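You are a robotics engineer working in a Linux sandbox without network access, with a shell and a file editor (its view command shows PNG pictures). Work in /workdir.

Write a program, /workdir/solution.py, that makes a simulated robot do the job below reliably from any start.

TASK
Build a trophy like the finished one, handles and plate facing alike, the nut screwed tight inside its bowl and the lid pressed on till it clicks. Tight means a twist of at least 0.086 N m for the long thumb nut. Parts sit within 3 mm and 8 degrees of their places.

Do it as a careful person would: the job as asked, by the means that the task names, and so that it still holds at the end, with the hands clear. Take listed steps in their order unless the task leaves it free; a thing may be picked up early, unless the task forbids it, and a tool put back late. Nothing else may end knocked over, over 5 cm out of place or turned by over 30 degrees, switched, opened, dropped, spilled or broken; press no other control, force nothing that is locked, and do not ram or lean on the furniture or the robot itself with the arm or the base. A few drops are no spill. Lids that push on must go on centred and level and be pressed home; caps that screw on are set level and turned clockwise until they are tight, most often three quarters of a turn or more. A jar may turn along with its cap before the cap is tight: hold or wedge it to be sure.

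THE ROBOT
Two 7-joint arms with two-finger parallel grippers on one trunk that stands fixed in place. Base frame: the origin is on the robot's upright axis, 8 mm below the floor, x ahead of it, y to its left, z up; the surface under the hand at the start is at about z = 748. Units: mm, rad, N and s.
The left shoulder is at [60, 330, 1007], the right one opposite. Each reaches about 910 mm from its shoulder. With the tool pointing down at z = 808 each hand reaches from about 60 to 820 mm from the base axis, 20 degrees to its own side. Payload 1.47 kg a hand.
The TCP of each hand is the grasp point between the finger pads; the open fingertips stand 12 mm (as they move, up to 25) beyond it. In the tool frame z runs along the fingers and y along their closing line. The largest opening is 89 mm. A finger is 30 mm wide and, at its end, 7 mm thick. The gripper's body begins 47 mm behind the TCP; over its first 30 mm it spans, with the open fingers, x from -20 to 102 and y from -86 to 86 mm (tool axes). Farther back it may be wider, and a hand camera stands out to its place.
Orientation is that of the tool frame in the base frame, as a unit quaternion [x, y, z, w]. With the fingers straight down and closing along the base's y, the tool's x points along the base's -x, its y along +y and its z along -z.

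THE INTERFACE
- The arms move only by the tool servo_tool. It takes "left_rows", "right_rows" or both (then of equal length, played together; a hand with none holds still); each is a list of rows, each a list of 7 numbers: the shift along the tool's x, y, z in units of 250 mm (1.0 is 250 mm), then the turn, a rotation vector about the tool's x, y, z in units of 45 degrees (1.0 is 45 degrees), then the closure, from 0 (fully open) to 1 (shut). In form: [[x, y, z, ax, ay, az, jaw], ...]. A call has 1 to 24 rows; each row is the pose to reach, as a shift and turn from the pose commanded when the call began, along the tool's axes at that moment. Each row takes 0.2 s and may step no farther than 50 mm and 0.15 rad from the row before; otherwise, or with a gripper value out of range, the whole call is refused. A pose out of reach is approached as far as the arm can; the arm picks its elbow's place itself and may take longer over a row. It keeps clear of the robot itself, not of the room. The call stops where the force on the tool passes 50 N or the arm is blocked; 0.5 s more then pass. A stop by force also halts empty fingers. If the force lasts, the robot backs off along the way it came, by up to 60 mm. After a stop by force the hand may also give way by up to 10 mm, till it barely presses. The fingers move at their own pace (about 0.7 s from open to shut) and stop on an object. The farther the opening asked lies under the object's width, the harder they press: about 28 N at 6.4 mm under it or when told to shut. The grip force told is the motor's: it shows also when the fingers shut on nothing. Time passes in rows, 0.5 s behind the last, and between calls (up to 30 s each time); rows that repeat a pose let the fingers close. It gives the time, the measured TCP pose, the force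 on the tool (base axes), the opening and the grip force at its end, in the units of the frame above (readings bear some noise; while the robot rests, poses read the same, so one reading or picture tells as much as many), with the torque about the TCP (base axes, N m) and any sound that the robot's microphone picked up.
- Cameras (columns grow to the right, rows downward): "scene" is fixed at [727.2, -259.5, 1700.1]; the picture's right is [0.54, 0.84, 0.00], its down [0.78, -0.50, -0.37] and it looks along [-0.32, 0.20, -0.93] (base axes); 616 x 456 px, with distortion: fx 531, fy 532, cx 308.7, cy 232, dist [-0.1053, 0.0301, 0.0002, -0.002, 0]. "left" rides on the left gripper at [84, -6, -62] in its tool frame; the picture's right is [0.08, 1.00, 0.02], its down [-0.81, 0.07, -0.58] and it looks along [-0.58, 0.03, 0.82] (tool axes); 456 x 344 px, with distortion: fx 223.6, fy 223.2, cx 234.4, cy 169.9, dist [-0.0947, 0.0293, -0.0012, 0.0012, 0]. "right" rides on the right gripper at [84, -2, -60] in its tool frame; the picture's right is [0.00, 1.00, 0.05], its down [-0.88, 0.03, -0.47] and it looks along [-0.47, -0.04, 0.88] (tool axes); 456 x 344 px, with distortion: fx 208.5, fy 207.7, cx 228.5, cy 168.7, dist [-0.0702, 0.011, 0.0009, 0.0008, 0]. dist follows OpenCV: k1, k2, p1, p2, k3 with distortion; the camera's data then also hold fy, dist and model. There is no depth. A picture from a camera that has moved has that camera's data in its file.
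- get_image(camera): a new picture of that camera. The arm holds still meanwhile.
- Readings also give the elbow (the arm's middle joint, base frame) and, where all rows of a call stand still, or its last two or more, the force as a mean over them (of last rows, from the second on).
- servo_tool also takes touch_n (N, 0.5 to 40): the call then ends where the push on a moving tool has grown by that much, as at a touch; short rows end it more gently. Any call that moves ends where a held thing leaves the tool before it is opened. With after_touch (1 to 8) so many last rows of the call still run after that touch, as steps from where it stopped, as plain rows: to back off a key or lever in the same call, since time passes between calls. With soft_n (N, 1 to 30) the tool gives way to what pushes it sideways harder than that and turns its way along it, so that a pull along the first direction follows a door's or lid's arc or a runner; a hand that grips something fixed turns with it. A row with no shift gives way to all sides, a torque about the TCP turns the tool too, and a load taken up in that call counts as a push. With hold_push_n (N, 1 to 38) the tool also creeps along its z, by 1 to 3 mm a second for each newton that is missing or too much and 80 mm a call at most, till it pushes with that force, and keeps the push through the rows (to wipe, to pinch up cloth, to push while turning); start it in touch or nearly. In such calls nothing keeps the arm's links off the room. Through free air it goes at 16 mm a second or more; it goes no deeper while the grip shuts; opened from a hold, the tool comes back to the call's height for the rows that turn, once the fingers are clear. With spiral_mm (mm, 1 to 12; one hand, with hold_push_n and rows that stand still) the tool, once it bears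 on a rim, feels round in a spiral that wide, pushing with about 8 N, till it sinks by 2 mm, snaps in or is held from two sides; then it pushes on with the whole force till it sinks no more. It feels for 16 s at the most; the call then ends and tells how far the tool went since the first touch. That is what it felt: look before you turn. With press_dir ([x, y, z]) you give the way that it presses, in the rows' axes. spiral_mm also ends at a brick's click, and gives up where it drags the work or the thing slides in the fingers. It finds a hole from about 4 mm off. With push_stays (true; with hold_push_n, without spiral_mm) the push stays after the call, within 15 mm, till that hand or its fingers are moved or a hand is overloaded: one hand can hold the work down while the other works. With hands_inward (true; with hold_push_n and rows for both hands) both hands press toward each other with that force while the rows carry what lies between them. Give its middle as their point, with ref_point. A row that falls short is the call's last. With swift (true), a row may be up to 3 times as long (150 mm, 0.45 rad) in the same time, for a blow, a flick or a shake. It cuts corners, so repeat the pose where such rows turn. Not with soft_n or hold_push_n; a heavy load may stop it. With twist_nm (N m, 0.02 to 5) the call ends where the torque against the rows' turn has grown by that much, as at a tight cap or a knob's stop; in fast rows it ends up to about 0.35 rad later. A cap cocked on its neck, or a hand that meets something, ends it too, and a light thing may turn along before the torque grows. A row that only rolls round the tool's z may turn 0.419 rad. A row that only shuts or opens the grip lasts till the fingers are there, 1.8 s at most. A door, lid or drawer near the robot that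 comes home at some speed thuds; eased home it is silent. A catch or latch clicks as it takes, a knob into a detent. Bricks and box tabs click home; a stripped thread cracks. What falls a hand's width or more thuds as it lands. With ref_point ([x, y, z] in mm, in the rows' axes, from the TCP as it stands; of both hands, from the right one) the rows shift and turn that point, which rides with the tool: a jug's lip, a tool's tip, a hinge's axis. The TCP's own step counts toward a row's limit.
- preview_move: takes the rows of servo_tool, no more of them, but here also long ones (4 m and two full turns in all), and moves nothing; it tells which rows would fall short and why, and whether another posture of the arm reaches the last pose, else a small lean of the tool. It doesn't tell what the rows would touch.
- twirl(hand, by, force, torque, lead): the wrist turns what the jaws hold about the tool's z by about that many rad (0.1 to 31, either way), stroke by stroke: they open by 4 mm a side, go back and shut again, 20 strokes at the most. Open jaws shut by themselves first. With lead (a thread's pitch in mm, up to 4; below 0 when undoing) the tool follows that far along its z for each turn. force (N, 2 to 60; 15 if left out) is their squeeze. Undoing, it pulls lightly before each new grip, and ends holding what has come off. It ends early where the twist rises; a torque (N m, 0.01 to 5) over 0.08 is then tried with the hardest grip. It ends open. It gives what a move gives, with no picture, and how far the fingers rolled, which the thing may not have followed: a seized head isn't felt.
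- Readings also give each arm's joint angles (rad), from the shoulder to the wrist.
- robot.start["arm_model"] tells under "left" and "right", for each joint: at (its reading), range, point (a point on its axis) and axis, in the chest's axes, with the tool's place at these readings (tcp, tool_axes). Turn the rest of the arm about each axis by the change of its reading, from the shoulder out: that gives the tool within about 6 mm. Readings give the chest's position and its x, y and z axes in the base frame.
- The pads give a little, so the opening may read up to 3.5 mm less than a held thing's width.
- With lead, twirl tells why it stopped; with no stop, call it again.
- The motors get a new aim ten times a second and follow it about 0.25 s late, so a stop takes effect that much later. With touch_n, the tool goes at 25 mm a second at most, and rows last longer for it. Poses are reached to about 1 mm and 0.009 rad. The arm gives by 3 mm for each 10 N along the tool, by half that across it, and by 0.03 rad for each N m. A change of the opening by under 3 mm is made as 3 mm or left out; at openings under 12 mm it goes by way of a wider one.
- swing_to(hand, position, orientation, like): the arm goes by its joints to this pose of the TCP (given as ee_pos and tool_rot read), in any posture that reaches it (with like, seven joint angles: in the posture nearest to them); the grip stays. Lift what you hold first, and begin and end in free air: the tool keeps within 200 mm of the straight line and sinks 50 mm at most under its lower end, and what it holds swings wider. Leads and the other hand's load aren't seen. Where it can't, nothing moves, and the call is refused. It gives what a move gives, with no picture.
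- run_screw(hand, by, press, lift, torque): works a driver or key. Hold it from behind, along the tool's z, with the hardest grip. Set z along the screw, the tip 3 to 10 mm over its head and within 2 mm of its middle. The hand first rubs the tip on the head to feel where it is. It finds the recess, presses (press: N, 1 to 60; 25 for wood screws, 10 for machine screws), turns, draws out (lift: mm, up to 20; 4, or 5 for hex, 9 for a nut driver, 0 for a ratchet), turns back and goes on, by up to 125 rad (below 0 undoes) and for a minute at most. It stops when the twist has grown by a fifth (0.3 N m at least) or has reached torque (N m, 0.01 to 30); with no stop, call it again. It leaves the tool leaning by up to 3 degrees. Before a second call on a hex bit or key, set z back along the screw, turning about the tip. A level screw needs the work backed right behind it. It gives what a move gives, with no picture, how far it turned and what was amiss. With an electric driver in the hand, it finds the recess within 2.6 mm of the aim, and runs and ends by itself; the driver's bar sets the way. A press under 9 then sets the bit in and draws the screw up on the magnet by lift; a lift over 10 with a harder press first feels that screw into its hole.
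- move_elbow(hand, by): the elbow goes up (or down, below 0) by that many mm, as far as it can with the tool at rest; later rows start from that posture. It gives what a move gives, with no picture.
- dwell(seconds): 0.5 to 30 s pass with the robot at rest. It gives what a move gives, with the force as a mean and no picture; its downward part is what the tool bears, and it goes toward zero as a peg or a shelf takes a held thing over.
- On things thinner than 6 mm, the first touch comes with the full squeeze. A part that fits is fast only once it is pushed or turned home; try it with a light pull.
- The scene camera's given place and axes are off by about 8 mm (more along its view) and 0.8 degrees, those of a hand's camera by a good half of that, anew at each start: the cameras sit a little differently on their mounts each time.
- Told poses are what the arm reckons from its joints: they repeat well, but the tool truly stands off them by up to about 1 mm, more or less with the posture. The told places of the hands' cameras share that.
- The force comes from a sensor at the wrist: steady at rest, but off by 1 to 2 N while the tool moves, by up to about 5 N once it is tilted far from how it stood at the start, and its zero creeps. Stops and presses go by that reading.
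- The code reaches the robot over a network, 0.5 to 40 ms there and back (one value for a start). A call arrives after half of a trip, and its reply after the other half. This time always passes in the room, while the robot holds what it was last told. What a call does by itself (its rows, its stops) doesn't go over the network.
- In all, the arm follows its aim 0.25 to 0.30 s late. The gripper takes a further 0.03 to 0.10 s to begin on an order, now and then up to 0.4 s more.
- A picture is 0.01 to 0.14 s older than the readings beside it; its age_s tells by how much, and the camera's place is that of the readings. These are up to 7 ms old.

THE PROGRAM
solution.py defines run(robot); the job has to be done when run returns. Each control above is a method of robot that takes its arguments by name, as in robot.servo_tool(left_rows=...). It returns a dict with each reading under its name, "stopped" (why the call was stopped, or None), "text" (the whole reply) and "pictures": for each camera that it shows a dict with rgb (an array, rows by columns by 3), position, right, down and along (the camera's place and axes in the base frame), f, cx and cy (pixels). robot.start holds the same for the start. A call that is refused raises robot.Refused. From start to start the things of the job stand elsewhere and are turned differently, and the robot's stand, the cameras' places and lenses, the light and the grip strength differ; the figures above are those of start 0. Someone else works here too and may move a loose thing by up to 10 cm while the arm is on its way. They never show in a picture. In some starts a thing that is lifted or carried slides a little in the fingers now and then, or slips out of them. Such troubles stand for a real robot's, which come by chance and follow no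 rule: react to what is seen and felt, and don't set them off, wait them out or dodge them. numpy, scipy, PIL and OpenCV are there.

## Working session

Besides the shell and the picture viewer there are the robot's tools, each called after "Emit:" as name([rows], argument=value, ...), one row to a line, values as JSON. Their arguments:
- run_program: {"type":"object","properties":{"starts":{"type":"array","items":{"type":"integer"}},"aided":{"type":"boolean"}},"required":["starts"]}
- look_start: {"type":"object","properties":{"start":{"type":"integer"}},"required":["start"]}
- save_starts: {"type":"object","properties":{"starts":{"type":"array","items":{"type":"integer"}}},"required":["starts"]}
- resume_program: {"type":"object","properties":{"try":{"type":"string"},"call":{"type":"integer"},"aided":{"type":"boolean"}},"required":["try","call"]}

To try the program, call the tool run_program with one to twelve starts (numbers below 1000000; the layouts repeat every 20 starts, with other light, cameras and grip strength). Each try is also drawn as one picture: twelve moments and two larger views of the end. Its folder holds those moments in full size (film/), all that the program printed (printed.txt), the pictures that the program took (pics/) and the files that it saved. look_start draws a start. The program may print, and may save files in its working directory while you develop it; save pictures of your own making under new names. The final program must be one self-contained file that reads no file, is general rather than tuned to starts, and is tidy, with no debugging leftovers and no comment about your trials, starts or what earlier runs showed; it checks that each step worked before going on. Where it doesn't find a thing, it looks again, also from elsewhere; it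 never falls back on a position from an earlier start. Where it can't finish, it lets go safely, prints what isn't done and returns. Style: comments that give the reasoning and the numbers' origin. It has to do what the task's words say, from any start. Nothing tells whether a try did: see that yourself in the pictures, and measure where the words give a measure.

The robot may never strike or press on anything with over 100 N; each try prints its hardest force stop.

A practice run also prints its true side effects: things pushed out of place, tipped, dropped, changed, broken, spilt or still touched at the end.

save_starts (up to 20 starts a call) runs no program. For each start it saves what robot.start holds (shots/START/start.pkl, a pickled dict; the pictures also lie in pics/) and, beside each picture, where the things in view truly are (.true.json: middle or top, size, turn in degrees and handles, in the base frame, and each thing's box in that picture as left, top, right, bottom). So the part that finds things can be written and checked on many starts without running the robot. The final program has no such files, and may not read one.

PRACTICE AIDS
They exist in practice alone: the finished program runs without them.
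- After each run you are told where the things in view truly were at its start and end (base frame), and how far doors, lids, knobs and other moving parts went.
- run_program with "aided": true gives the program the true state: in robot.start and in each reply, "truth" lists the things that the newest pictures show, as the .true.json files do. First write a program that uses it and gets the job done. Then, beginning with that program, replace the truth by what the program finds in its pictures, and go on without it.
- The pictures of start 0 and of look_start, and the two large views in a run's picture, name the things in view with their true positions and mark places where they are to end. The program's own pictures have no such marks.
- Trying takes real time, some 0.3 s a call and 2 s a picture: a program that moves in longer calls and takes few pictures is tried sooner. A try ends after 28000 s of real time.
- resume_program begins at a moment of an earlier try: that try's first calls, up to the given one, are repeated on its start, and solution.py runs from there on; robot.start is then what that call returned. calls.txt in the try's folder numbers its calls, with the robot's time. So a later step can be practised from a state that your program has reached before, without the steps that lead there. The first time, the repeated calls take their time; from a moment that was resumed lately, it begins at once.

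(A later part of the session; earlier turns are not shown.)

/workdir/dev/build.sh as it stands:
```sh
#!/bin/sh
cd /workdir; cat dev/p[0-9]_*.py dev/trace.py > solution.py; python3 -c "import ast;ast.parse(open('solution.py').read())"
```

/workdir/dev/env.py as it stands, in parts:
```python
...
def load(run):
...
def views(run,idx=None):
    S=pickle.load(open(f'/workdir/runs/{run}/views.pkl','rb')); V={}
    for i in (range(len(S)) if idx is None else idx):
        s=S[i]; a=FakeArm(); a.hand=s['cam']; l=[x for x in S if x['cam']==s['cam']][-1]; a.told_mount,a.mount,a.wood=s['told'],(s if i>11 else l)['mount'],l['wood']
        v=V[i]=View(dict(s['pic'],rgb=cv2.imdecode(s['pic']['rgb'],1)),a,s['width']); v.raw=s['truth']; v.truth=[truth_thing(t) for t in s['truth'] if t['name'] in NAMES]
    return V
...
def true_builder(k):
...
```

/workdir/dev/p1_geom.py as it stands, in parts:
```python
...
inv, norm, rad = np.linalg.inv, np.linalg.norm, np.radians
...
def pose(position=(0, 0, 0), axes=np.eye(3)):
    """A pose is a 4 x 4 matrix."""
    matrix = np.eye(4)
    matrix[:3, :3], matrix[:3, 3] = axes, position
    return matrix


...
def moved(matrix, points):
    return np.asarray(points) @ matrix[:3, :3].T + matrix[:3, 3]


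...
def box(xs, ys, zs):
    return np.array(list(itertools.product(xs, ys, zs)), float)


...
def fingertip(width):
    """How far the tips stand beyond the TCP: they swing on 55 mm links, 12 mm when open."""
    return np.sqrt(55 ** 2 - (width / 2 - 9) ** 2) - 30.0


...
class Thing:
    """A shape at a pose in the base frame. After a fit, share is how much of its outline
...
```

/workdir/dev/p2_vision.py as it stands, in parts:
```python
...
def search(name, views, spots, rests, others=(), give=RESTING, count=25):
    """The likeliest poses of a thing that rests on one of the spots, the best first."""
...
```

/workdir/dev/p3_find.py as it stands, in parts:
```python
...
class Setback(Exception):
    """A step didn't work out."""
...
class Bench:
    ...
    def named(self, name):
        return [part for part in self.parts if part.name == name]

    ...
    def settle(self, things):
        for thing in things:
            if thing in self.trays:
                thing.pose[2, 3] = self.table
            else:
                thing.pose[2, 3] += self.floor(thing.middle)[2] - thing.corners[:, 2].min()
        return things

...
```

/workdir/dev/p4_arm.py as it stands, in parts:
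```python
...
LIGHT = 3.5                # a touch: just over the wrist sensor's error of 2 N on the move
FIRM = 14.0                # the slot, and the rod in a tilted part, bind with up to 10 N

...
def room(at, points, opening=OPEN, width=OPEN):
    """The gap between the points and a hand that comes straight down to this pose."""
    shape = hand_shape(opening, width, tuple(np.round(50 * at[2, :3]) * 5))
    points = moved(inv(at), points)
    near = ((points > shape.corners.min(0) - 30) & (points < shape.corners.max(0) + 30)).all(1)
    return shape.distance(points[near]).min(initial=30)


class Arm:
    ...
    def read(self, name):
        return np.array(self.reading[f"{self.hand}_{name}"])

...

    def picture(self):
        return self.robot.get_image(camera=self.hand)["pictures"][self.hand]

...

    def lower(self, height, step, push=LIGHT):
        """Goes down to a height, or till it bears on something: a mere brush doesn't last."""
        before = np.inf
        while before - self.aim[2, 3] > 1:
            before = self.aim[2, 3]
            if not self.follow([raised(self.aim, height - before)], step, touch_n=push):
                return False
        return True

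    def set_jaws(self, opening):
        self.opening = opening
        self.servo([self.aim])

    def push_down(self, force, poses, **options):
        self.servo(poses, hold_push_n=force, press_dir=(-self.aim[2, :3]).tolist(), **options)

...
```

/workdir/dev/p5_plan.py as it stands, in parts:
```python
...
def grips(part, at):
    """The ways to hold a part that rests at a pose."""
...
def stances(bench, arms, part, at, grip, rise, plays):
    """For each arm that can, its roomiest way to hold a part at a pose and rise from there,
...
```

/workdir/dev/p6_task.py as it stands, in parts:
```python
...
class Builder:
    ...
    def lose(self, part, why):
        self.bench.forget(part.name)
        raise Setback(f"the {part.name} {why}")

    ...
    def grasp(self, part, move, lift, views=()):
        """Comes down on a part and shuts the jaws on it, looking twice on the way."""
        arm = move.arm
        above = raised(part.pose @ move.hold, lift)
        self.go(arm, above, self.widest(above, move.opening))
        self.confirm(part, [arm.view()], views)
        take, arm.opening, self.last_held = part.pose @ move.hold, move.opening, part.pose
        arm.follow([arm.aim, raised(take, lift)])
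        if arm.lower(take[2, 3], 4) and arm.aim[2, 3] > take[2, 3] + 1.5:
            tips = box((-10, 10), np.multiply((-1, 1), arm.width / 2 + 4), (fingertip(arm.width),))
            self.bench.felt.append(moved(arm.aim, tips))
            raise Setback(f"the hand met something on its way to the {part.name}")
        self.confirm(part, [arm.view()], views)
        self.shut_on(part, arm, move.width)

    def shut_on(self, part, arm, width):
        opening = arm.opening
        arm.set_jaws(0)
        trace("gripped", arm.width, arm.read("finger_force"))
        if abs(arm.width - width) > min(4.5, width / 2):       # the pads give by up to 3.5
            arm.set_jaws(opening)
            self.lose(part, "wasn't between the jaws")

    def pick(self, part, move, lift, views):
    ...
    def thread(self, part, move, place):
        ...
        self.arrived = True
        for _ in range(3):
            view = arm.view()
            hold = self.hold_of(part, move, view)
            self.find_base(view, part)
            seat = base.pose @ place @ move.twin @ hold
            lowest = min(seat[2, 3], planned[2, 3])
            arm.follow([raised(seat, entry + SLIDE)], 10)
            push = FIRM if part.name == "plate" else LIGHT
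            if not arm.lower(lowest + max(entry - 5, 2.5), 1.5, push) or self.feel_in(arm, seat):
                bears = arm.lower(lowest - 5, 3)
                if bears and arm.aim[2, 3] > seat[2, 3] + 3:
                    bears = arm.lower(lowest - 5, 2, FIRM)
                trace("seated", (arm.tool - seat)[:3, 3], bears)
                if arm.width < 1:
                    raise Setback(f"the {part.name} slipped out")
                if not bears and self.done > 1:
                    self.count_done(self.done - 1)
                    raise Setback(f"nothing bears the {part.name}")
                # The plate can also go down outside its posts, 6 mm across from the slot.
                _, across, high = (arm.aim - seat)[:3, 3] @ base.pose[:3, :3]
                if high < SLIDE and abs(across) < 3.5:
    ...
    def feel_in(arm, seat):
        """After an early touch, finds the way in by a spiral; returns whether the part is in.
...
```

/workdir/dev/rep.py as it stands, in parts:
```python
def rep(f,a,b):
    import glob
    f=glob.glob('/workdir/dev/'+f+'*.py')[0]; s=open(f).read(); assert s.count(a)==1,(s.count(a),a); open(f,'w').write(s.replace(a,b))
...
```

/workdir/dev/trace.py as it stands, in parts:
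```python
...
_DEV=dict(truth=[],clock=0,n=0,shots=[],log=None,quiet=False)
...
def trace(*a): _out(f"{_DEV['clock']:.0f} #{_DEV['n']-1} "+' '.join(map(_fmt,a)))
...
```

```bash
cd /workdir && cat dev/p2_vision.py dev/trace.py dev/f_droponce.py dev/f_plateonly.py dev/tr.sh dev/fr.sh dev/rep.py
```

```text
# ---------------------------------------------------------------------- pictures

class View:
    """One picture. A hand's camera sits at the tool's pose times the arm's mount."""

    def __init__(self, picture, arm, width):
        self.arm, self.width = arm, width
        self.tool = told_pose(picture) @ inv(arm.told_mount)
        # cx and cy count from the picture's corner, OpenCV from the first pixel's middle.
        lens = np.array([[picture["f"], 0, picture["cx"] - 0.5],
                         [0, picture.get("fy", picture["f"]), picture["cy"] - 0.5], [0, 0, 1]])
        # Undoing the distortion spreads the picture, so it gets a margin of 20 pixels.
        self.lens = lens + np.outer((20, 20, 0), Z)
        rows, columns = picture["rgb"].shape[:2]
        u, v = cv2.initUndistortRectifyMap(lens, np.array(picture.get("dist", [0.0] * 5)), None,
                                           self.lens, (columns + 40, rows + 40), cv2.CV_32F)
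        self.rgb = cv2.remap(picture["rgb"], u, v, cv2.INTER_CUBIC, None, cv2.BORDER_REPLICATE)
        # Slopes of the logarithm don't depend on exposure; the offset tames dark grain.
        level = np.log(self.rgb.astype(np.float32) + np.float32(0.3 * self.rgb.mean()))
        level = cv2.GaussianBlur(level, (0, 0), 0.6)
        self.slopes = [cv2.Sobel(level, -1, dx, 1 - dx, scale=1 / 8) for dx in (1, 0)]
        self.framed = (u > 2) & (u < columns - 3) & (v > 2) & (v < rows - 3)
        self.framed[[0, -1]] = self.framed[:, [0, -1]] = False
        hand = finger_pieces(width) + [PALM]
        self.open = self.framed & ~self.silhouette(hand, self.tool, 3)     # shows the room

    @property
    def camera(self):
        return self.tool @ self.arm.mount

    @property
    def matrix(self):
        return self.lens @ inv(self.camera)[:3]

    def project(self, points):
        rays = moved(self.matrix, points)
        return rays[..., :2] / np.maximum(rays[..., 2:], 1.0)

    def silhouette(self, pieces, at, grown=0):
        mask = np.zeros(self.rgb.shape[:2], np.uint8)
        for piece in pieces:
            pixels = np.clip(self.project(moved(at, piece)), -3000, 3000)
            cv2.fillConvexPoly(mask, cv2.convexHull(np.int32(pixels * 8 + 0.5)), 1, shift=3)
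        kernel = cv2.getStructuringElement(cv2.MORPH_ELLIPSE, (2 * abs(grown) + 1,) * 2)
        return (cv2.dilate if grown > 0 else cv2.erode)(mask, kernel) > 0

    def outline(self, shape, at, others=(), mask=None):
        """What shows of a shape's outline: its points, their pixels, the normals in the
        picture, the pixels along those per mm of shift, and each stretch's length."""
        eye = self.camera[:3, 3]
        points, stretch = shape.outline(moved(inv(at), eye))
        points, stretch = moved(at, points), stretch @ at[:3, :3].T
        across = unit(np.cross(stretch, points - eye))
        pixels, ahead, aside = self.project(np.array([points, points + stretch, points + across]))
        normals = unit((ahead - pixels)[:, ::-1] * (1, -1))
        gain = across * ((aside - pixels) * normals).sum(1, keepdims=True)
        lengths = norm(ahead - pixels, axis=1)
        seen = lookup(self.open if mask is None else mask, pixels) & (lengths > 0.2)
        for other in others:
            if seen.any() and self.may_hide(other, points[seen]):
                back = inv(other.pose)
                seen[seen] = ~other.shape.hides(moved(back, points[seen]), moved(back, eye))
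        return points[seen], pixels[seen], normals[seen], gain[seen], lengths[seen]

    def may_hide(self, thing, points):
        eye = self.camera[:3, 3]
        passing = norm(np.cross(unit(points - eye), thing.middle - eye), axis=1)
        return passing.min() < thing.shape.radius

    def nearest_edges(self, pixels, normals, reach):
        """Along each normal: the offset of the likeliest edge, and its clarity (0 to 1)."""
        steps = np.arange(-reach - 0.5, reach + 0.6, 0.5)
        lines = np.float32(pixels[:, None] + steps[:, None] * normals[:, None])
        dx, dy = (cv2.remap(slope, lines, None, cv2.INTER_CUBIC) for slope in self.slopes)
        nx, ny = normals.T[:, :, None, None]
        across, along = norm(dx * nx + dy * ny, axis=2), norm(dx * ny - dy * nx, axis=2)
        before, here, after = across[:, :-2], across[:, 1:-1], across[:, 2:]
        clear = clarity(here, along[:, 1:-1]) * (here >= before) * (here > after)
        merit = clear * here ** 0.3 * np.exp(-(steps[1:-1] / reach) ** 2 * 1.5)
        best = np.arange(len(pixels)), merit.argmax(1)
        bend = np.minimum((before + after - 2 * here)[best], -1e-6)
        between = np.clip((before - after)[best] / (4 * bend), -0.25, 0.25)
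        return steps[1:-1][best[1]] + between, clear[best]

    def edge_maps(self):
        """For 8 directions of the normal: the clarity of edges nearby, from 0 to 100."""
        maps = []
        for angle in np.arange(8) * np.pi / 8:
            across, along = (norm(self.slopes[0] * np.float32(np.cos(a))
                                  + self.slopes[1] * np.float32(np.sin(a)), axis=2)
                             for a in (angle, angle + np.pi / 2))
            maps.append(cv2.GaussianBlur(100 * clarity(across, along), (0, 0), 0.7))
        return np.uint8(maps)

    def uncovered(self, things):
        """Where the picture shows the room, but none of these things."""
        pieces = [moved(thing.pose, piece) for thing in things for piece in thing.shape.pieces]
        return self.open & ~self.silhouette(pieces, pose(), 2)

    def scan(self, shape, at, shifts, weights):
        """For each shift of a shape: the tallies of outline on an edge and in view."""
        points, _, normals, gain, lengths = self.outline(shape, at, mask=np.ones((1, 1), bool))
        ends = np.cumsum(lengths)
        picked = np.searchsorted(ends, (np.arange(48) + 0.5) / 48 * ends[-1])
        directions = np.rint(heading(normals[picked].T) * 8 / np.pi).astype(np.int32) % 8
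        rays = (np.float32(moved(self.matrix, points[picked]).T)[:, :, None]
                + np.float32(self.matrix[:, :3] @ shifts.T)[:, None])
        rows, columns = weights.shape
        u, v = (np.int32(np.clip(ray / np.maximum(rays[2], 1) + 0.5, 0, size - 1))
                for ray, size in zip(rays, (columns, rows)))
        pixels = v * columns + u
        seen = np.float32(weights.take(pixels))
        clear = self.edge_maps.take(pixels + directions[:, None] * weights.size) * seen / 100
        return tally_terms(gain[picked]) * np.float32(ends[-1] / 48) @ np.float32([clear, seen > 0])


def told_pose(picture):
    axes = np.array([picture["right"], picture["down"], picture["along"]]).T
    return pose(picture["position"], Rotation.from_matrix(axes).as_matrix())


def lookup(image, pixels):
    """The image at the pixels, or at its border for those beyond it."""
    limit = image.shape[1] - 1, image.shape[0] - 1
    index = np.clip(pixels + 0.5, 0, limit).astype(int)
    return image[index[..., 1], index[..., 0]]


def clarity(across, along):
    """0 for grain and for edges over 27 degrees off the expected way, up to 1 for clear ones."""
    strength = np.maximum(across - 2 * along, 0) ** 2
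    return strength / (strength + 0.02 ** 2)


def tally_terms(gain):
    """A tally sums an outline's length, and the same by the way that it faces."""
    doubled = 2 * heading(gain.T)
    return np.float32([np.ones(len(gain)), np.cos(doubled), np.sin(doubled)])


def worth(tally):
    """The length of an outline that faces all ways. Parallel lines alone are worth nothing,
    since every pencil and table edge has them."""
    return np.sqrt(np.maximum(tally[0] ** 2 - tally[1] ** 2 - tally[2] ** 2, 0))


# How far a fit may expect a pose to be off: shifts (mm), then turns (rad), in base axes.
RESTING = (20, 20, 0.01, 1e-4, 1e-4, 0.5)
UPRIGHT = (20, 20, 5, 1e-4, 1e-4, 0.5)
PROPPED = (20, 20, 10, 0.3, 0.3, 0.5)
SEATED = (1, 1, 0.01, 1e-4, 1e-4, 0.1)
KNOWN = (0.15, 0.15, 0.01, 1e-4, 1e-4, 0.003)
HELD = (3, 0.1, 0.1, 1e-4, 0.003, 0.01)        # with y along the jaws' closing line


def evidence(view, shape, at, reach, others=(), mask=None):
    """Weighted equations for the shift of a shape's outline points, and the tallies of
    outline (pixels) that lies on an edge and that shows at all."""
    points, pixels, normals, gain, lengths = view.outline(shape, at, others, mask)
    if len(points) < 5:
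        return np.zeros((0, 3)), np.zeros((0, 3)), np.zeros(0), np.zeros((2, 3))
    zoom = max(1, np.median(norm(gain, axis=1)) / 1.7)   # close up, the shapes' own errors show
    offsets, clear = view.nearest_edges(pixels, normals, round(reach * zoom))
    weights = np.sqrt(lengths * clear / (1 + (offsets / (0.3 * reach * zoom)) ** 2)) / zoom
    matched = lengths * clear / (1 + (offsets / (1.2 * zoom)) ** 4)
    tallies = [matched, lengths] @ tally_terms(gain).T
    return points, gain * weights[:, None], offsets * weights, tallies


def twist_terms(points, gain, frame):
    """The equations' terms for a shift and a turn along the axes of a frame."""
    return np.hstack([gain @ frame[:3, :3], np.cross(points - frame[:3, 3], gain) @ frame[:3, :3]])


def nudged(at, frame, step):
    return frame @ pose(step[:3]) @ turn(step[3:]) @ inv(frame) @ at


def fit(thing, views, give=RESTING, reaches=(4, 3, 2, 2), others=(), axes=np.eye(3)):
    """Moves a thing until its outline lies on the pictures' edges; returns it."""
    stiffness, total = 1 / np.square(give), np.zeros(6)
    for reach in reaches:
        frame = pose(thing.middle, axes)
        points, gain, offsets, tallies = zip(*(
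            evidence(view, thing.looks, thing.pose, reach, others) for view in views))
        terms = twist_terms(np.vstack(points), np.vstack(gain), frame)
        step = np.linalg.solve(terms.T @ terms + np.diag(stiffness),
                               terms.T @ np.concatenate(offsets) - stiffness * total)
        if thing.name not in PERIOD:                 # a round thing's spin doesn't show
            axis = thing.pose[:3, 2] @ axes
            step[3:] -= axis * (axis @ step[3:])
        thing.pose, total = nudged(thing.pose, frame, step), total + step
        matched, shown = sum(tallies)
        thing.share = matched[0] / (shown[0] + 10)   # a few pixels alone prove nothing
        thing.support = worth(matched) / (worth(shown) + 10)
    return thing


def fit_turned(name, at, views, give, others):
    """The fit of an upright thing at a place, however it may be turned there. The gleam on
    a thin handle gives false fits to both sides, so neighbouring turns vote together."""
    turns = [at @ turn(angle * Z) for angle in np.arange(0, PERIOD.get(name, 0.01), rad(1.5))]
    supports = [fit(Thing(name, turned), views, give, (2,), others).support for turned in turns]
    best = gaussian_filter1d(supports, 2, mode="wrap").argmax()
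    return fit(Thing(name, turns[best]), views, give, (3, 2, 2), others)


def seeing(views, point, count):
    """The nearest views that show a point."""
    showing = [view for view in views if lookup(view.open, view.project(point))]
    return sorted(showing, key=lambda view: norm(view.camera[:3, 3] - point))[:count]


def colours(view, points):
    """The logarithm of the colour at points, relative to the table's wood; NaN if hidden."""
    pixels = view.project(points)
    colour = np.log(lookup(view.rgb, pixels) + 8.0) - view.arm.wood
    return np.where(lookup(view.open, pixels)[..., None], colour, np.nan)


def lightness(view, points):
    return np.nan_to_num(colours(view, points)).mean(-1)


def typical(samples):
    """The median of what isn't NaN; NaN where nothing was seen."""
    return np.ma.median(np.ma.masked_invalid(samples), 0).filled(np.nan)


# The least and the most blueness (blue over green) and lightness, as colours() counts
# them, with room to spare for glare. What isn't listed is of brass.
TINTS = {"base": ((-0.15, -0.3), (0.6, 1.5)), "plinth": ((-0.15, -3), (0.7, 0.1)),
         "column": ((0.4, -2), (2.5, 0.5)), "nut": ((-0.05, -0.45), (0.7, 1.5)),
         "tray": ((-3, -3), (3, 3)), "finished trophy": ((-3, -3), (3, 3))}
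BRASS = ((-3, -3), (0.0, 1.5))


def likeness(thing, views):
    """The support of the outline, lessened where the colour inside it is wrong."""
    inside = (thing.corners + thing.middle) / 2
    _, green, blue = np.nan_to_num(typical(np.vstack([colours(view, inside) for view in views])))
    tint = np.array([blue - green, green])
    return thing.support / (1 + 4 * norm(tint - np.clip(tint, *TINTS.get(thing.name, BRASS))))


def search(name, views, spots, rests, others=(), give=RESTING, count=25):
    """The likeliest poses of a thing that rests on one of the spots, the best first."""
    # Edges where other things stand count half: they may well be theirs.
    weights = {view: np.float32(0.5) * view.open * (1 + np.uint8(view.uncovered(others)))
               for view in views}
    scores, ways = np.zeros(len(spots)), np.zeros(len(spots), int)
    tiles = (spots - spots.min(0, initial=1e4))[:, :2] // 160 @ (1000, 1)
    for tile in np.unique(tiles):                 # an outline hardly changes within a tile
        members = np.flatnonzero(tiles == tile)
        centre = spots[members].mean(0)
        nearest = seeing(views, centre, 12)
        for way, rest in enumerate(rests if nearest else ()):
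            thing = Thing(name, pose(centre) @ rest)
            matched, shown = map(worth, sum(
                view.scan(thing.looks, thing.pose, spots[members] - centre, weights[view])
                for view in nearest))
            score = matched / (shown + 0.2 * shown.max() + 20)
            better = score > scores[members]
            scores[members[better]], ways[members[better]] = score[better], way
    found = []
    while len(found) < count and scores.any():
        best = scores.argmax()
        scores[norm((spots - spots[best])[:, :2], axis=1) < 7] = 0
        thing = Thing(name, pose(spots[best]) @ rests[ways[best]])
        nearest = seeing(views, spots[best], 8)
        if nearest:
            thing.support = likeness(fit(thing, nearest, give, others=others), nearest)
            thing.support *= min(len(nearest), 3) / min(len(views), 3)   # one view may deceive
            found.append(thing)
    return sorted(found, key=lambda thing: -thing.support)


# ---- development only
import time as _time, pickle as _pickle
np.set_printoptions(suppress=True,precision=1,linewidth=200)
NAMES={'marble trophy base':'base','trophy plate':'plate','trophy plinth':'plinth','trophy collar':'collar','trophy column':'column','trophy stem':'stem','trophy bowl':'bowl','long thumb nut':'nut','star lid':'lid','finished trophy':'finished trophy','red trophy parts tray':'tray','blue trophy parts tray':'tray'}
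_DEV=dict(truth=[],clock=0,n=0,shots=[],log=None,quiet=False)
def _out(s):
    if _DEV['quiet']: return
    if _DEV['log'] is None: print(s)
    else: _DEV['log'].write(s+'\n'); _DEV['log'].flush()
def _fmt(x):
    if isinstance(x,Thing):
        m=moved(x.pose,SHAPES[x.name].middle); tilt=np.degrees(np.arccos(np.clip(x.pose[2,2],-1,1))); yaw=np.degrees(heading(x.pose[:3,1]))-90
        s=f"<{x.name} {x.support:.2f} {m} y{yaw:.0f} t{tilt:.0f}"
        T=[t for t in _DEV['truth'] if NAMES.get(t['name'])==x.name]
        if T:
            t=min(T,key=lambda t:norm(m-t['centre'])); s+=f" E{m-t['centre']} t{t['tilt']}"+(f" dy{wrapped(yaw-t['yaw'],360 if x.name=='plate' else np.degrees(PERIOD[x.name])):.0f}" if x.name in PERIOD else '')
        return s+'>'
    if isinstance(x,(float,np.floating)): return f'{x:.2f}'
    return str(x)
def trace(*a): _out(f"{_DEV['clock']:.0f} #{_DEV['n']-1} "+' '.join(map(_fmt,a)))
def trace_call(arm,T,options):
    L=arm.reading; _DEV['clock']=L['clock']; M=arm.tool
    extra=[l[:110] for l in L['text'].split('\n') if not l.startswith(('left_','right_','chest','clock','left joints','right joints'))]
    _out(f"    . {L['clock']} {arm.hand[0]} {M[:3,3]} e{(M-T)[:3,3]} r{norm(turn_of(M@inv(T)))*1000:.0f} F{arm.read('ft_force')} w{arm.width} q{arm.read('joint angles')} {[k for k in options if k!='press_dir'] or ''} {extra or ''}")
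def _picture(self):
    o=self.robot.get_image(camera=self.hand); _DEV['truth']=o.get('truth') or []; _DEV['n']+=1; p=o['pictures'][self.hand]
    _DEV['shots'].append(dict(pic=dict(p,rgb=cv2.imencode('.png',p['rgb'])[1]),cam=self.hand,truth=_DEV['truth'],told=self.told_mount,mount=self.mount,wood=self.wood,width=self.width))
    return p
Arm.picture=_picture
if 'run' in globals():
    _run=run
    def run(robot):
        _DEV['log']=open('trace.txt','w'); t0=_time.time()
        try: _run(robot)
        finally: _pickle.dump(_DEV['shots'],open('views.pkl','wb')); print(f"clock {_DEV['clock']:.0f} real {_time.time()-t0:.0f} pics {_DEV['n']}")

# ---- fault injection: drop some parts once on their way
_thread0=Builder.thread; _D=dict(rng=None,seen=set())
def _thread(self,part,move,place):
    if _D['rng'] is None: _D['rng']=np.random.default_rng(int(self.bench.table*1000))
    rng=_D['rng']; first=self.done not in _D['seen']; _D['seen'].add(self.done)
    if not first or rng.uniform()>dict(plate=1,lid=1,column=.8,stem=.8,plinth=.5,collar=.2,bowl=.3,nut=.3)[part.name]: return _thread0(self,part,move,place)
    arm=move.arm; entry=entry_height(part.name)-place[2,3]
    way=carrying_way(self.bench,part,move,raised(self.bench.base.pose@place@move.twin@move.hold,entry+ABOVE))
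    poses=[at for ends in zip([arm.aim]+way,way) for at in between(*ends,30)]
    k=int(rng.uniform(0,1)**2*len(poses)*0.9); arm.follow(poses[:k+1],30); arm.opening=max(move.width+4,12)
    trace('DROP',part.name,k,len(poses),(arm.aim@inv(move.hold))[2,3]-self.bench.table)
    arm.follow(poses[k:k+2],30); arm.set_jaws(0); raise Setback('dropped')
Builder.thread=_thread

def _run(robot):
    B=Builder(robot)
    for _ in range(7):
        try: B.advance()
        except Setback as e:
            trace('SETBACK',e); print(e); B.free_hands()
        if B.done: print('PLATE DONE'); break
#!/bin/sh
# tr.sh RUN : compact trace
grep -v '^    \.' /workdir/runs/$1/trace.txt | grep -vE ' (stock|base before|expected) ' | sed -E 's/ \[ *-?[0-9.]+ +-?[0-9.]+ +[0-9]{3}\.[0-9 ]\] y-?[0-9]+//g; s/ +/ /g; s/\[ /[/g; s/ t0//g' | cut -c1-${2:-170}
#!/bin/sh
# fr.sh RUN part from to : recovery trace
grep -vE '^    \.' /workdir/runs/$1/trace.txt | grep -E "stock $2|DROP|SETB|inspect|MOVE|RELAY|gripped|placed|in hand|HAND" | sed -E 's/ \[ *-?[0-9.]+ +-?[0-9.]+ +[0-9]{3}\.[0-9 ]\]//g; s/ +/ /g; s/\[ /[/g; s/ y-?[0-9]+//g; s/> <.*/>/' | cut -c1-130 | sed -n "$3,$4p"
def rep(f,a,b):
    import glob
    f=glob.glob('/workdir/dev/'+f+'*.py')[0]; s=open(f).read(); assert s.count(a)==1,(s.count(a),a); open(f,'w').write(s.replace(a,b))
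def between_marks(f,a,b,new):
    import glob
    f=glob.glob('/workdir/dev/'+f+'*.py')[0]; s=open(f).read(); i=s.index(a); j=s.index(b,i+1) if b else len(s); open(f,'w').write(s[:i]+new+s[j:])
```

```bash
cd /workdir && ls runs | tail -20; grep -n -E "in hand|base <|SETB|CAUGHT|spiral|seated|touch_n" runs/026_start29/trace.txt | sed -E 's/ q\[[^]]*\]//; s/ +/ /g' | cut -c1-190 | sed -n 1,60p
```

```text
023_start71
023_start87
023_start93
024_start100
024_start101
024_start102
024_start103
024_start104
024_start107
024_start109
024_start111
024_start112
024_start119
025_start112
026_start29
026_start57
026_start71
026_start78
026_start87
026_start93
40: . 104.2 l [569.1 169.6 781.7] e[-0. 0. -0.1] r5 F[0. 0.2 0.1] w18.7 ['touch_n'] 
50:111 #15 SETBACK dropped
90: . 231.9 l [580.3 179.9 763. ] e[ 0.2 0.5 -0.6] r3 F[0. 0.1 0. ] w45.5 ['touch_n'] 
95:239 #31 SETBACK the plate wasn't between the jaws
135: . 343.0 l [579.3 153.3 782. ] e[ 0.2 -0.6 0.2] r3 F[ 0.2 -0.1 -0.2] w18.7 ['touch_n'] 
143:351 #48 in hand <plate 0.70 [601.5 17.2 830.9] y-226 t0 E[-0.5 -0.8 -0.1] t0 dy0> [-0.4 0.5 -0. ]
144:351 #48 base <base 0.68 [570.2 -12.3 808.7] y-226 t0 E[ 1.2 -0.3 0.7] t0 dy-0> 
146: . 354.7 l [602.1 16.6 821.4] e[ 0.3 -0.2 2.6] r1 F[-1.5 1. 3.2] w2.4 ['touch_n'] 
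147: . 355.7 l [602.1 16.6 821.3] e[ 0.3 -0.2 2.5] r3 F[-4. 2.4 8.1] w2.4 ['touch_n'] 
148: . 356.6 l [601.8 16.6 821.2] e[ 0. -0.2 2.4] r4 F[-3.8 2.5 10.3] w2.9 ['touch_n'] 
149: . 357.6 l [601.6 16.6 821. ] e[-0.2 -0.2 18.2] r4 F[-0.6 0.3 0.2] w2.4 ['touch_n'] ['stopped in row 2 (left hand): the force on the tool changed by as much as was asked; the commanded p
150: . 359.4 l [601.6 16.7 820.9] e[-0.2 -0.1 18.1] r4 F[-0.8 0.2 0.1] w2.4 ['touch_n'] ['stopped in row 6 (left hand): the force on the tool changed by as much as was asked; the commanded p
151:359 #48 seated [-0.2 -0.1 13.1] True
154:362 #49 in hand <plate 0.69 [601.3 17. 830.7] y-227 t1 E[ 0.3 0. -0.3] t0 dy0> [-0.4 0.4 -0. ]
155:362 #49 base <base 0.65 [570. -12.4 808.7] y-227 t0 E[ 1. -0.4 0.7] t0 dy-1> 
157: . 365.5 l [601.1 16.3 820.7] e[-0.5 -0.5 1.9] r7 F[-1. 0.2 2.6] w2.4 ['touch_n'] 
158: . 366.6 l [600.8 16.5 820.5] e[-0.8 -0.3 17.7] r7 F[-0.5 0.4 0.5] w2.4 ['touch_n'] ['stopped in row 3 (left hand): the force on the tool changed by as much as was asked; the commanded p
159: . 368.2 l [600.6 16.9 819.7] e[-1. 0.1 16.9] r7 F[-0.5 0.7 -0.1] w2.4 ['touch_n'] ['stopped in row 6 (left hand): the force on the tool changed by as much as was asked; the commanded po
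160:368 #49 seated [-1. 0.1 11.9] True
163:370 #50 in hand <plate 0.69 [600.7 16.5 831. ] y-227 t0 E[-0.3 -0.5 0. ] t0 dy-0> [-0.4 0.4 -0. ]
164:370 #50 base <base 0.64 [570. -12.6 808.7] y-227 t0 E[ 1. -0.6 0.7] t0 dy-1> 
166: . 374.4 l [601. 16.7 820.5] e[-0.6 0.1 1.7] r7 F[-0.3 -0.2 2.1] w2.4 ['touch_n'] 
167: . 375.4 l [600.6 16.9 819.7] e[-1. 0.3 16.9] r7 F[-0.6 0.5 0.1] w2.4 ['touch_n'] ['stopped in row 2 (left hand): the force on the tool changed by as much as was asked; the commanded pos
168: . 377.8 l [600.9 16.6 807.6] e[-0.7 -0. 4.8] r5 F[-2.9 2. 7.7] w2.4 ['touch_n'] 
169: . 379.2 l [600.8 16.8 807.6] e[-0.8 0.2 4.8] r3 F[-0.3 0.4 0.7] w2.4 ['touch_n'] ['stopped in row 3 (left hand): the force on the tool changed by as much as was asked; the commanded pos
170: . 380.4 l [601. 16.7 807.6] e[0.1 0.1 4.8] r5 F[-3.9 3.1 9. ] w2.4 ['touch_n'] 
171: . 381.5 l [601. 16.6 807.4] e[0.1 0. 4.6] r5 F[-6.6 5. 15.5] w2.4 ['touch_n'] 
172: . 382.7 l [601.2 16.5 807.3] e[ 0.3 -0.1 4.5] r6 F[-9.8 6.8 21.6] w2.9 ['touch_n'] 
173:383 #50 SETBACK the arm fell short of its aim
176: . 392.6 l [578.6 153.4 793.1] e[-0.4 -0.4 -0.3] r4 F[ 0.1 0.3 -0.1] w2.4 ['touch_n'] 
177: . 394.3 l [579.1 154.2 781.3] e[0.1 0.4 2.5] r4 F[0.1 0.3 0.1] w2.4 ['touch_n'] ['stopped in row 5 (left hand): the force on the tool changed by as much as was asked; the commanded pose
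178: . 395.3 l [579.1 154.2 781.3] e[0.1 0.4 2.5] r4 F[0. 0.3 0.4] w2.4 ['touch_n'] ['stopped in row 1 (left hand): the force on the tool changed by as much as was asked; the commanded pose 
184:406 #51 base <base 0.69 [569.7 -11.9 808.7] y-227 t0 E[ 0.7 -0.9 0.7] t0 dy0> 
189:411 #52 base <base 0.71 [569.9 -11.7 808.7] y-227 t0 E[ 0.9 -0.7 0.7] t0 dy0> 
231: . 517.4 l [579.4 155. 782.2] e[-0. 0. 0.4] r4 F[-0.1 0.3 0. ] w19.1 ['touch_n'] 
239:525 #69 in hand <plate 0.68 [601.8 18.3 831.9] y-226 t0 E[-0.2 0.3 0.9] t0 dy1> [ 0. -0.1 -0. ]
240:525 #69 base <base 0.68 [569.6 -11.2 808.7] y-227 t0 E[ 0.6 -0.2 0.7] t0 dy0> 
242: . 529.3 l [601.3 18.3 822.2] e[ 0.4 -0.1 3.4] r4 F[-1.4 1. 4.8] w2.4 ['touch_n'] 
243: . 530.5 l [601.4 18.4 822.2] e[0.5 0. 3.4] r1 F[-1.4 1.7 8.4] w2.4 ['touch_n'] 
244: . 531.6 l [601.5 18.3 821.4] e[ 0.6 -0.1 2.6] r6 F[-2.1 2.4 11.8] w2.9 ['touch_n'] 
245:532 #69 SETBACK the arm fell short of its aim
248: . 541.3 l [579.4 155.6 795.3] e[-0. 0.6 1.9] r3 F[0. 0.1 0.4] w2.4 ['touch_n'] ['stopped in row 20 (left hand): the force on the tool changed by as much as was asked; the commanded pose
249: . 542.3 l [579.6 155.5 795.3] e[ 0.2 0.5 16.5] r3 F[0.1 0.3 0.4] w2.4 ['touch_n'] ['stopped in row 2 (left hand): the force on the tool changed by as much as was asked; the commanded po
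255:552 #70 base <base 0.70 [569.7 -11.1 808.7] y-227 t0 E[ 0.7 -0.1 0.7] t0 dy0> 
260:557 #71 base <base 0.67 [569.9 -11. 808.7] y-227 t0 E[ 0.9 -0. 0.7] t0 dy0> 
301: . 660.7 r [577.1 159.6 781.4] e[-0.1 -0.3 -0.4] r4 F[0.2 0. 0.5] w18.5 ['touch_n'] 
309:668 #88 in hand <plate 0.47 [601.5 18.9 831.7] y-227 t0 E[ 0.5 -0.1 -0.3] t0 dy-1> [-0. 0. -0.]
310:668 #88 base <base 0.64 [570. -10.9 808.7] y-227 t0 E[1. 0.1 0.7] t0 dy0> 
312: . 672.5 r [601. 19.1 820.8] e[-0.3 0.5 2. ] r5 F[-1.6 -1.1 3.4] w2.4 ['touch_n'] 
313: . 673.5 r [600.9 18.8 820. ] e[-0.4 0.2 17.2] r5 F[-0.5 -0.7 0.4] w2.4 ['touch_n'] ['stopped in row 3 (right hand): the force on the tool changed by as much as was asked; the commanded 
314: . 675.4 r [600.9 18.9 819.8] e[-0.4 0.3 17. ] r5 F[-1.3 -1. -0.4] w2.4 ['touch_n'] ['stopped in row 6 (right hand): the force on the tool changed by as much as was asked; the commanded 
315:675 #88 seated [-0.4 0.3 12. ] True
318:678 #89 in hand <plate 0.47 [601.7 18.7 831.5] y-227 t0 E[ 0.7 -0.3 0.5] t0 dy-1> [ 0. -0. -0.]
319:678 #89 base <base 0.67 [570.1 -10.7 808.6] y-227 t0 E[1.1 0.3 0.6] t0 dy0> 
321: . 681.5 r [601.3 18.7 820.1] e[ 0. -0.2 1.3] r5 F[-1.4 -1.2 2.8] w2.4 ['touch_n'] 
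322: . 682.6 r [601. 18.1 819.6] e[-0.3 -0.8 16.8] r5 F[-0.3 -0.6 -0.1] w2.4 ['touch_n'] ['stopped in row 2 (right hand): the force on the tool changed by as much as was asked; the commanded
323: . 684.9 r [600.9 18.5 807.7] e[-0.4 -0.4 4.9] r6 F[-3.1 -2.8 6.2] w2.4 ['touch_n'] 
324: . 686.1 r [601. 18.6 807.6] e[-0.3 -0.3 4.8] r6 F[-7.9 -6.9 14.4] w2.4 ['touch_n'] 
325: . 687.2 r [601.7 19.3 807.5] e[0.4 0.4 4.7] r9 F[-11.3 -8.1 21.5] w2.9 ['touch_n'] 
326:687 #89 SETBACK the arm fell short of its aim
```

```bash
cd /workdir && for r in runs/02[1-6]_*; do [ -f $r/trace.txt ] && grep -E "CAUGHT|spiral \[|sideways" $r/trace.txt | sed -E 's/ +/ /g' | tr '\n' ';' | cut -c1-300 | sed "s|^|$r |"; done
```

```text
runs/021_start63 120 #16 CAUGHT 14.75;124 #16 spiral [-0.8 -0. 2.1];751 #69 CAUGHT 4.01;754 #69 sideways True [ 1.1 0.1 -0.7] [-0.8 0.3 0.1];
runs/021_start65 112 #16 CAUGHT 11.87;118 #16 spiral [-1.8 1.2 -2.2];374 #46 CAUGHT 53.57;382 #46 spiral [-1. -0. 0.4];420 #50 CAUGHT 44.61;429 #50 spiral [-1.3 -0.9 -0.2];
runs/021_start68 317 #48 CAUGHT 13.17;320 #48 spiral [ 0.1 -0.5 -0.2];407 #56 CAUGHT 101.20;415 #56 spiral [-1.1 -0.3 21.8];494 #64 CAUGHT 55.80;501 #64 spiral [0.3 1.6 2.4];843 #84 CAUGHT 8.26;846 #84 sideways True [-1. -1.8 0.7] [ 1.8 3.1 -0.9];
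runs/021_start78 285 #37 CAUGHT 113.50;295 #37 spiral [-2.2 -1. 86. ];304 #38 CAUGHT 113.63;309 #38 spiral [-0.3 0.5 85.3];
runs/022_start86 535 #63 CAUGHT 53.61;542 #63 spiral [-0.5 1.1 0.5];
runs/024_start100 117 #16 CAUGHT 17.19;125 #16 spiral [-1.2 0.5 -2.4];216 #24 CAUGHT 103.64;225 #24 spiral [-0.9 1.3 23.9];
runs/024_start103 135 #18 CAUGHT 12.93;148 #18 spiral [-3.7 1.9 -0.3];294 #37 CAUGHT 12.34;298 #37 spiral [-0.5 0.5 -0.5];591 #67 CAUGHT 5.44;595 #67 sideways False [3.1 4. 0.1] [ 0.6 0.2 -0.3];613 #67 spiral [-0.7 1.5 4.9];619 #68 CAUGHT 5.29;623 #68 sideways False [ 3.2 4.3 -0.8] [ 0.5 0.2 -0.2];641 #68 spiral [-0.
runs/024_start104 252 #28 CAUGHT 95.72;262 #28 spiral [-0.2 0.2 19.6];300 #32 CAUGHT 53.49;307 #32 spiral [0.5 1. 0.5];
runs/024_start107 278 #32 CAUGHT 52.57;286 #32 spiral [-0.6 1.5 -0.4];
runs/024_start109 121 #16 CAUGHT 14.23;126 #16 spiral [-0.9 -0.1 0.1];
```

```bash
cd /workdir && cat > /tmp/e.py <<'EOF'
import sys; sys.path.insert(0,'/workdir/dev')
from rep import *
rep('p4','''    def lower(self, height, step, push=LIGHT):''','''    def lower(self, height, step):''')
rep('p4','''step, touch_n=push):''','''step, touch_n=LIGHT):''')
rep('p4','''FIRM = 14.0                # the slot, and the rod in a tilted part, bind with up to 10 N''','''FIRM = 12.0                # the slot, and the rod in a tilted part, bind with up to 10 N''')
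rep('p6','''            push = FIRM if part.name == "plate" else LIGHT
            if not arm.lower(lowest + max(entry - 5, 2.5), 1.5, push) or self.feel_in(arm, seat):
                bears = arm.lower(lowest - 5, 3)
                if bears and arm.aim[2, 3] > seat[2, 3] + 3:
                    bears = arm.lower(lowest - 5, 2, FIRM)
''','''            if not arm.lower(lowest + max(entry - 9, 2.5), 1.5) or self.feel_in(arm, seat):
                bears = arm.lower(lowest - 5, 3)
                for _ in range(2):             # one push goes 80 mm at the most
                    if arm.aim[2, 3] > seat[2, 3] + 3:
                        arm.push_down(FIRM, [arm.aim] * 3)
                        trace("FIRM", (arm.tool - seat)[:3, 3])
''')
rep('p6','''            tips = box((-10, 10), np.multiply((-1, 1), arm.width / 2 + 4), (fingertip(arm.width),))
            self.bench.felt.append(moved(arm.aim, tips))
            raise''','''            self.bench.felt.append(arm.tips)
            raise''')
rep('p6','''        if abs(arm.width - width) > min(4.5, width / 2):       # the pads give by up to 3.5
            arm.set_jaws(opening)
            self.lose(part, "wasn't between the jaws")
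''','''        if arm.width > width + 4:
            self.bench.felt.append(arm.tips)
            arm.set_jaws(opening)
            raise Setback(f"the jaws met something beside the {part.name}")
        if arm.width < max(width - 4.5, width / 2):            # the pads give by up to 3.5
            arm.set_jaws(opening)
            self.lose(part, "wasn't between the jaws")
''')
rep('p4','''    def picture(self):''','''    @property
    def tips(self):
        apart = self.width / 2 + 4
        return moved(self.aim, box((-8, 8), (-apart, apart), (fingertip(self.width),)))

    def picture(self):''')
EOF
python3 /tmp/e.py; grep -h "gripped" runs/02[1-6]_*/trace.txt | awk '{print $4}' | sort -n | uniq -c | tr '\n' ';' | sed -E 's/ +/ /g'; cat dev/t38.py; sh dev/fr.sh 026_start57 plate 1 30
```

```text
 14 0.00; 20 the; 7 2.30; 29 2.40; 8 2.50; 3 6.10; 2 7.90; 12 8.00; 2 8.10; 5 15.50; 9 15.60; 13 15.70; 6 15.90; 13 16.00; 4 16.10; 1 16.70; 1 19.90; 1 20.40; 1 20.50; 2 20.80; 1 20.90; 3 21.10; 2 21.20; 1 21.30; 2 21.50; 3 21.60; 2 21.70; 1 27.50; 1 30.40; 1 30.80; 1 30.90; 1 31.10; 3 31.20; 1 31.30; 1 31.50; 4 31.60; 2 31.70; 2 31.80; 2 31.90; 2 32.00; 1 39.90; 7 40.00; 1 40.10; 1 40.50; 1 40.70; 1 40.80; 1 40.90; 1 41.00; 1 41.10; 2 41.20; 2 41.50; 7 41.60; 1 41.70; 2 41.90; 8 42.00; 4 53.90; 13 54.00; 4 54.10; 1 57.10; 4 57.50; 12 57.60; 5 57.70; 1 57.80; 6 61.90; 2 62.00; 6 72.40;"t38.py name run:first.. : re-do a later survey and plan for a fallen part"
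exec(open('/workdir/dev/env.py').read())
from multiprocessing import Pool
cv2.setNumThreads(1)
tl=lambda T:np.degrees(np.arctan2(T[2,0],-T[2,2]))
def one(a):
    run,first,name=a.split(':'); first=int(first); _DEV['quiet']=True; out=[]; k=[n for n,_ in PLACES].index(name)
    f=f'/tmp/t38_{run}_{first}.pkl'; V=list(views(run,range(first,first+12)).values())
    B=true_builder(int(run.split('start')[1])%20); b=B.bench; b.table=float(re.search(r'SURVEY (\S+)',open(f'runs/{run}/trace.txt').read())[1])
    b.base.pose=[t for v in V for t in v.truth if t.name=='base'][0].pose; b.base.pose[2,3]=b.table; b.settle(b.trays); B.count_done(k)
    if not os.path.exists(f):
        b.take_stock(V,[n for n,_ in PLACES[k:]],[t for v in V for t in v.truth if t.name==name][0].middle); b.map_surface(V)
        pickle.dump(([(p.name,p.pose) for p in b.parts],b.clutter,b.bare),open(f,'wb'))
    P,b.clutter,b.bare=pickle.load(open(f,'rb')); b.parts=[Thing(*p) for p in P]
    for part in b.named(name):
      for flip in ([pose(),part.half_turn(Y)] if part.name=='plate' else [pose()]):
        keep=part.pose; part.pose=keep@flip
        place=PLACES[k][1]; goal,rise=b.base.pose@place,entry_height(part.name)-place[2,3]+ABOVE; t0=time.time(); G=grips(part,part.pose)
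        M=moves(b,B.arms,part,part.pose,HOVER,goal,rise); t=[t for v in V for t in v.raw if NAMES.get(t['name'])==name][0]; s=f'{run[9:]} E{part.middle-t["centre"]} t{t["tilt"]} up{part.pose[2,:3]} grips {len(G)} takes {sum(bool(stances(b,B.arms,part,part.pose,g,70,(16,7))) for g in G)} direct {len(M)}'
        if M: s+=f' w{M[0].width:.0f} {tl(part.pose@M[0].hold):.0f}->{tl(goal@M[0].hold):.0f} m{M[0].merit:.1f}'
        elif part.name=='plate' and (H:=handing_plan(b,B.arms,part)): s+=f' HAND {H[0].arm.hand} m{H[0].merit:.1f} up{H[1][2,2]:.1f} cam{(H[1]@H[0].hold)[2,0]:.0f} {H[0].postures[1]} {H[2].postures[0]}'
        else:
            R=relay_plan(b,B.arms,part,goal,rise)
            s+=f' relay w{R[0].width:.0f} {tl(part.pose@R[0].hold):.0f}->{tl(R[1]@R[0].hold):.0f} up {R[1][2,2]:.1f}' if R else ' NONE'
        out.append(s+f' {time.time()-t0:.0f}s'); part.pose=keep
    return out
for o in Pool(2).imap(one,sys.argv[1:]): print('\n'.join(o),flush=True)
42 #11 stock plate <plate 0.56 t0 E[-0.2 -0.6 1.9] t0 dy-179>
84 #13 inspect [18. 33.9 9.7 72.2] <plate 0.65 t0 E[-0.1 0.2 -0.1] t0 dy-1>
84 #13 MOVE <plate 0.65 t0 E[-0.1 0.2 -0.1] t0 dy-1> right 16.17 0.00 19
97 #15 gripped 2.40 24.2
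101 #15 DROP plate 0 18 90.00
103 #15 SETBACK dropped
144 #27 stock plate <plate 0.86 t90 E[-0.2 -1.4 0.4] t90 dy103>
190 #29 inspect [54. 37.3 56. 74.9] <plate 0.86 t90 E[0.1 -0.2 0.4] t90 dy92>
190 #29 HAND OVER left 6.00 1.00 1.00
207 #31 gripped 72.40 27.5
208 #31 SETBACK the plate wasn't between the jaws
248 #43 stock plate <plate 0.86 t90 E[-0.4 -0.4 0.4] t90 dy-164>
293 #45 inspect [54. 36.6 56. 73.4] <plate 0.86 t90 E[-0.3 0.4 0.4] t90 dy70>
293 #45 HAND OVER left 5.74 1.00 1.00
311 #47 gripped 72.40 28.1
312 #47 SETBACK the plate wasn't between the jaws
353 #59 stock plate <plate 0.86 t90 E[-0.7 -0.8 0.4] t90 dy137>
397 #61 inspect [54. 39.2 56. 74.7] <plate 0.86 t90 E[-0.6 -0.2 0.4] t90 dy102>
397 #61 HAND OVER left 6.00 1.00 1.00
415 #63 gripped 72.40 27.9
416 #63 SETBACK the plate wasn't between the jaws
456 #75 stock plate <plate 0.86 t90 E[-0.2 -0.2 0.4] t90 dy101>
500 #77 inspect [54. 39.8 56. 75. ] <plate 0.86 t90 E[0.3 0.7 0.4] t90 dy123>
500 #77 HAND OVER left 6.00 1.00 1.00
520 #79 gripped 72.40 27.5
521 #79 SETBACK the plate wasn't between the jaws
561 #91 stock plate <plate 0.85 t90 E[0.1 -0. 0.4] t90 dy-156>
605 #93 inspect [54. 40.9 56. 74.4] <plate 0.85 t90 E[0.5 0.6 0.4] t90 dy80>
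605 #93 HAND OVER left 5.42 1.00 1.00
622 #95 gripped 72.40 27.4
```

```bash
cd /workdir && export OMP_NUM_THREADS=1 OPENBLAS_NUM_THREADS=1 && sh dev/build.sh && python3 dev/t38.py 026_start57:16:plate && cat > dev/t43.py <<'EOF'
exec(open('/workdir/dev/env.py').read())
run,first=sys.argv[1].split(':'); first=int(first); _DEV['quiet']=True
V=list(views(run,range(first,first+12)).values())
B=true_builder(int(run.split('start')[1])%20); b=B.bench; b.table=float(re.search(r'SURVEY (\S+)',open(f'runs/{run}/trace.txt').read())[1])
b.base.pose[2,3]=b.table; b.settle(b.trays)
P,b.clutter,b.bare=pickle.load(open(f'/tmp/t38_{run}_{first}.pkl','rb')); b.parts=[Thing(*p) for p in P]; b.felt=[]
part=b.named('plate')[0]
c=moved(inv(part.pose),b.clutter); c=c[(abs(c[:,0])<55)&(abs(c[:,2]-16)<45)]
for z in np.arange(60,-30,-3): print(f'{z:4d}',''.join('#' if ((abs(c[:,0]-x)<1.5)&(abs(c[:,2]-z)<1.5)).any() else ('o' if abs(x)<30.5 and 0<z<32 else '.') for x in np.arange(-54,55,3)))
for g in grips(part,part.pose):
    S=stances(b,B.arms,part,part.pose,g,70,(16,7))
    print(g.hold[:3,3],g.width,[(a.hand,round(s.merit,1),s.opening) for a,s in S.items()],round(room(part.pose@g.hold,b.clutter,g.width+16,g.width),1))
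EOF
python3 dev/t43.py 026_start57:16
```

```text
57 E[-0.19 -1.41  0.44] t90 up[-0.  1.  0.] grips 14 takes 8 direct 0 HAND left m4.9 up1.0 cam1 [ 0.25  0.01 -0.    2.37  1.75  1.4  -2.39] [ 0.67  0.06 -0.    1.7  -0.    1.37  0.67] 0s
57 E[-0.19 -1.41  0.44] t90 up[ 0.  1. -0.] grips 14 takes 8 direct 0 HAND left m4.9 up1.0 cam-1 [ 0.25  0.01 -0.    2.37  1.75  1.4   0.75] [ 0.67  0.08 -0.    1.58 -0.    1.49  0.67] 0s
  60 .....................................
  57 ..............................#......
  54 ..........................#######....
  51 ..........................#######....
  48 .........###.............########....
  45 .....########............#########...
  42 .....#######............##########...
  39 ....#########............#######....#
  36 ....#########...#........#####......#
  33 ....####.....................#.......
  30 .....##.ooooooooooooooooooooo.#......
  27 ........ooooooooooooooooooooo........
  24 .......#ooooooooooooooooooooo.#......
  21 ........ooooooooooooooooooooo.#......
  18 ........ooooooooooooooooooooo.#......
  15 .......#ooooooooooooooooooooo#.......
  12 .......#ooooooooooooooooooooo.#......
   9 ........ooooooooooooooooooooo........
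   6 ........ooooooooooooooooooooo#.......
   3 ........ooooooooooooooooooooo........
   0 ...#.................................
  -3 .....................#...............
  -6 .....................................
  -9 ...#.....................#...........
 -12 ...#........................#........
 -15 .....................................
 -18 ....#................................
 -21 .....................................
 -24 ...............................#.....
 -27 ................................##...
[-0.   19.72 35.  ] 61 [('left', np.float32(4.9), 77), ('right', np.float32(4.9), 77)] -7.5
[-0.   19.72 35.  ] 61 [('left', np.float64(4.5), 77), ('right', np.float64(4.2), 77)] -7.5
[-0.   19.72 23.  ] 61 [('left', np.float32(3.5), 77), ('right', np.float32(3.5), 77)] -7.0
[-0.   19.72 23.  ] 61 [('left', np.float64(3.0), 77), ('right', np.float64(2.8), 77)] -7.0
[-0.   19.72  9.  ] 61 [('left', np.float32(2.1), 77), ('right', np.float32(2.1), 77)] -5.4
[-0.   19.72  9.  ] 61 [('left', np.float64(1.6), 77), ('right', np.float64(1.4), 77)] -5.4
[-0.   19.72 -3.  ] 61 [] -3.1
[-0.   19.72 -3.  ] 61 [] -3.1
[-0.   23.65 16.  ] 32.00000085700433 [] -3.5
[-24.    23.65  16.  ] 32.00000085700433 [('left', np.float64(5.7), np.float64(48.00000085700433)), ('right', np.float32(6.0), np.float64(48.00000085700433))] -7.3
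[24.   23.65 16.  ] 32.00000085700433 [] -7.2
[-0.   23.65 16.  ] 32.00000085700433 [] -3.5
[-24.    23.65  16.  ] 32.00000085700433 [('left', np.float32(6.0), np.float64(48.00000085700433)), ('right', np.float32(6.0), np.float64(48.00000085700433))] -7.3
[24.   23.65 16.  ] 32.00000085700433 [] -7.2
```

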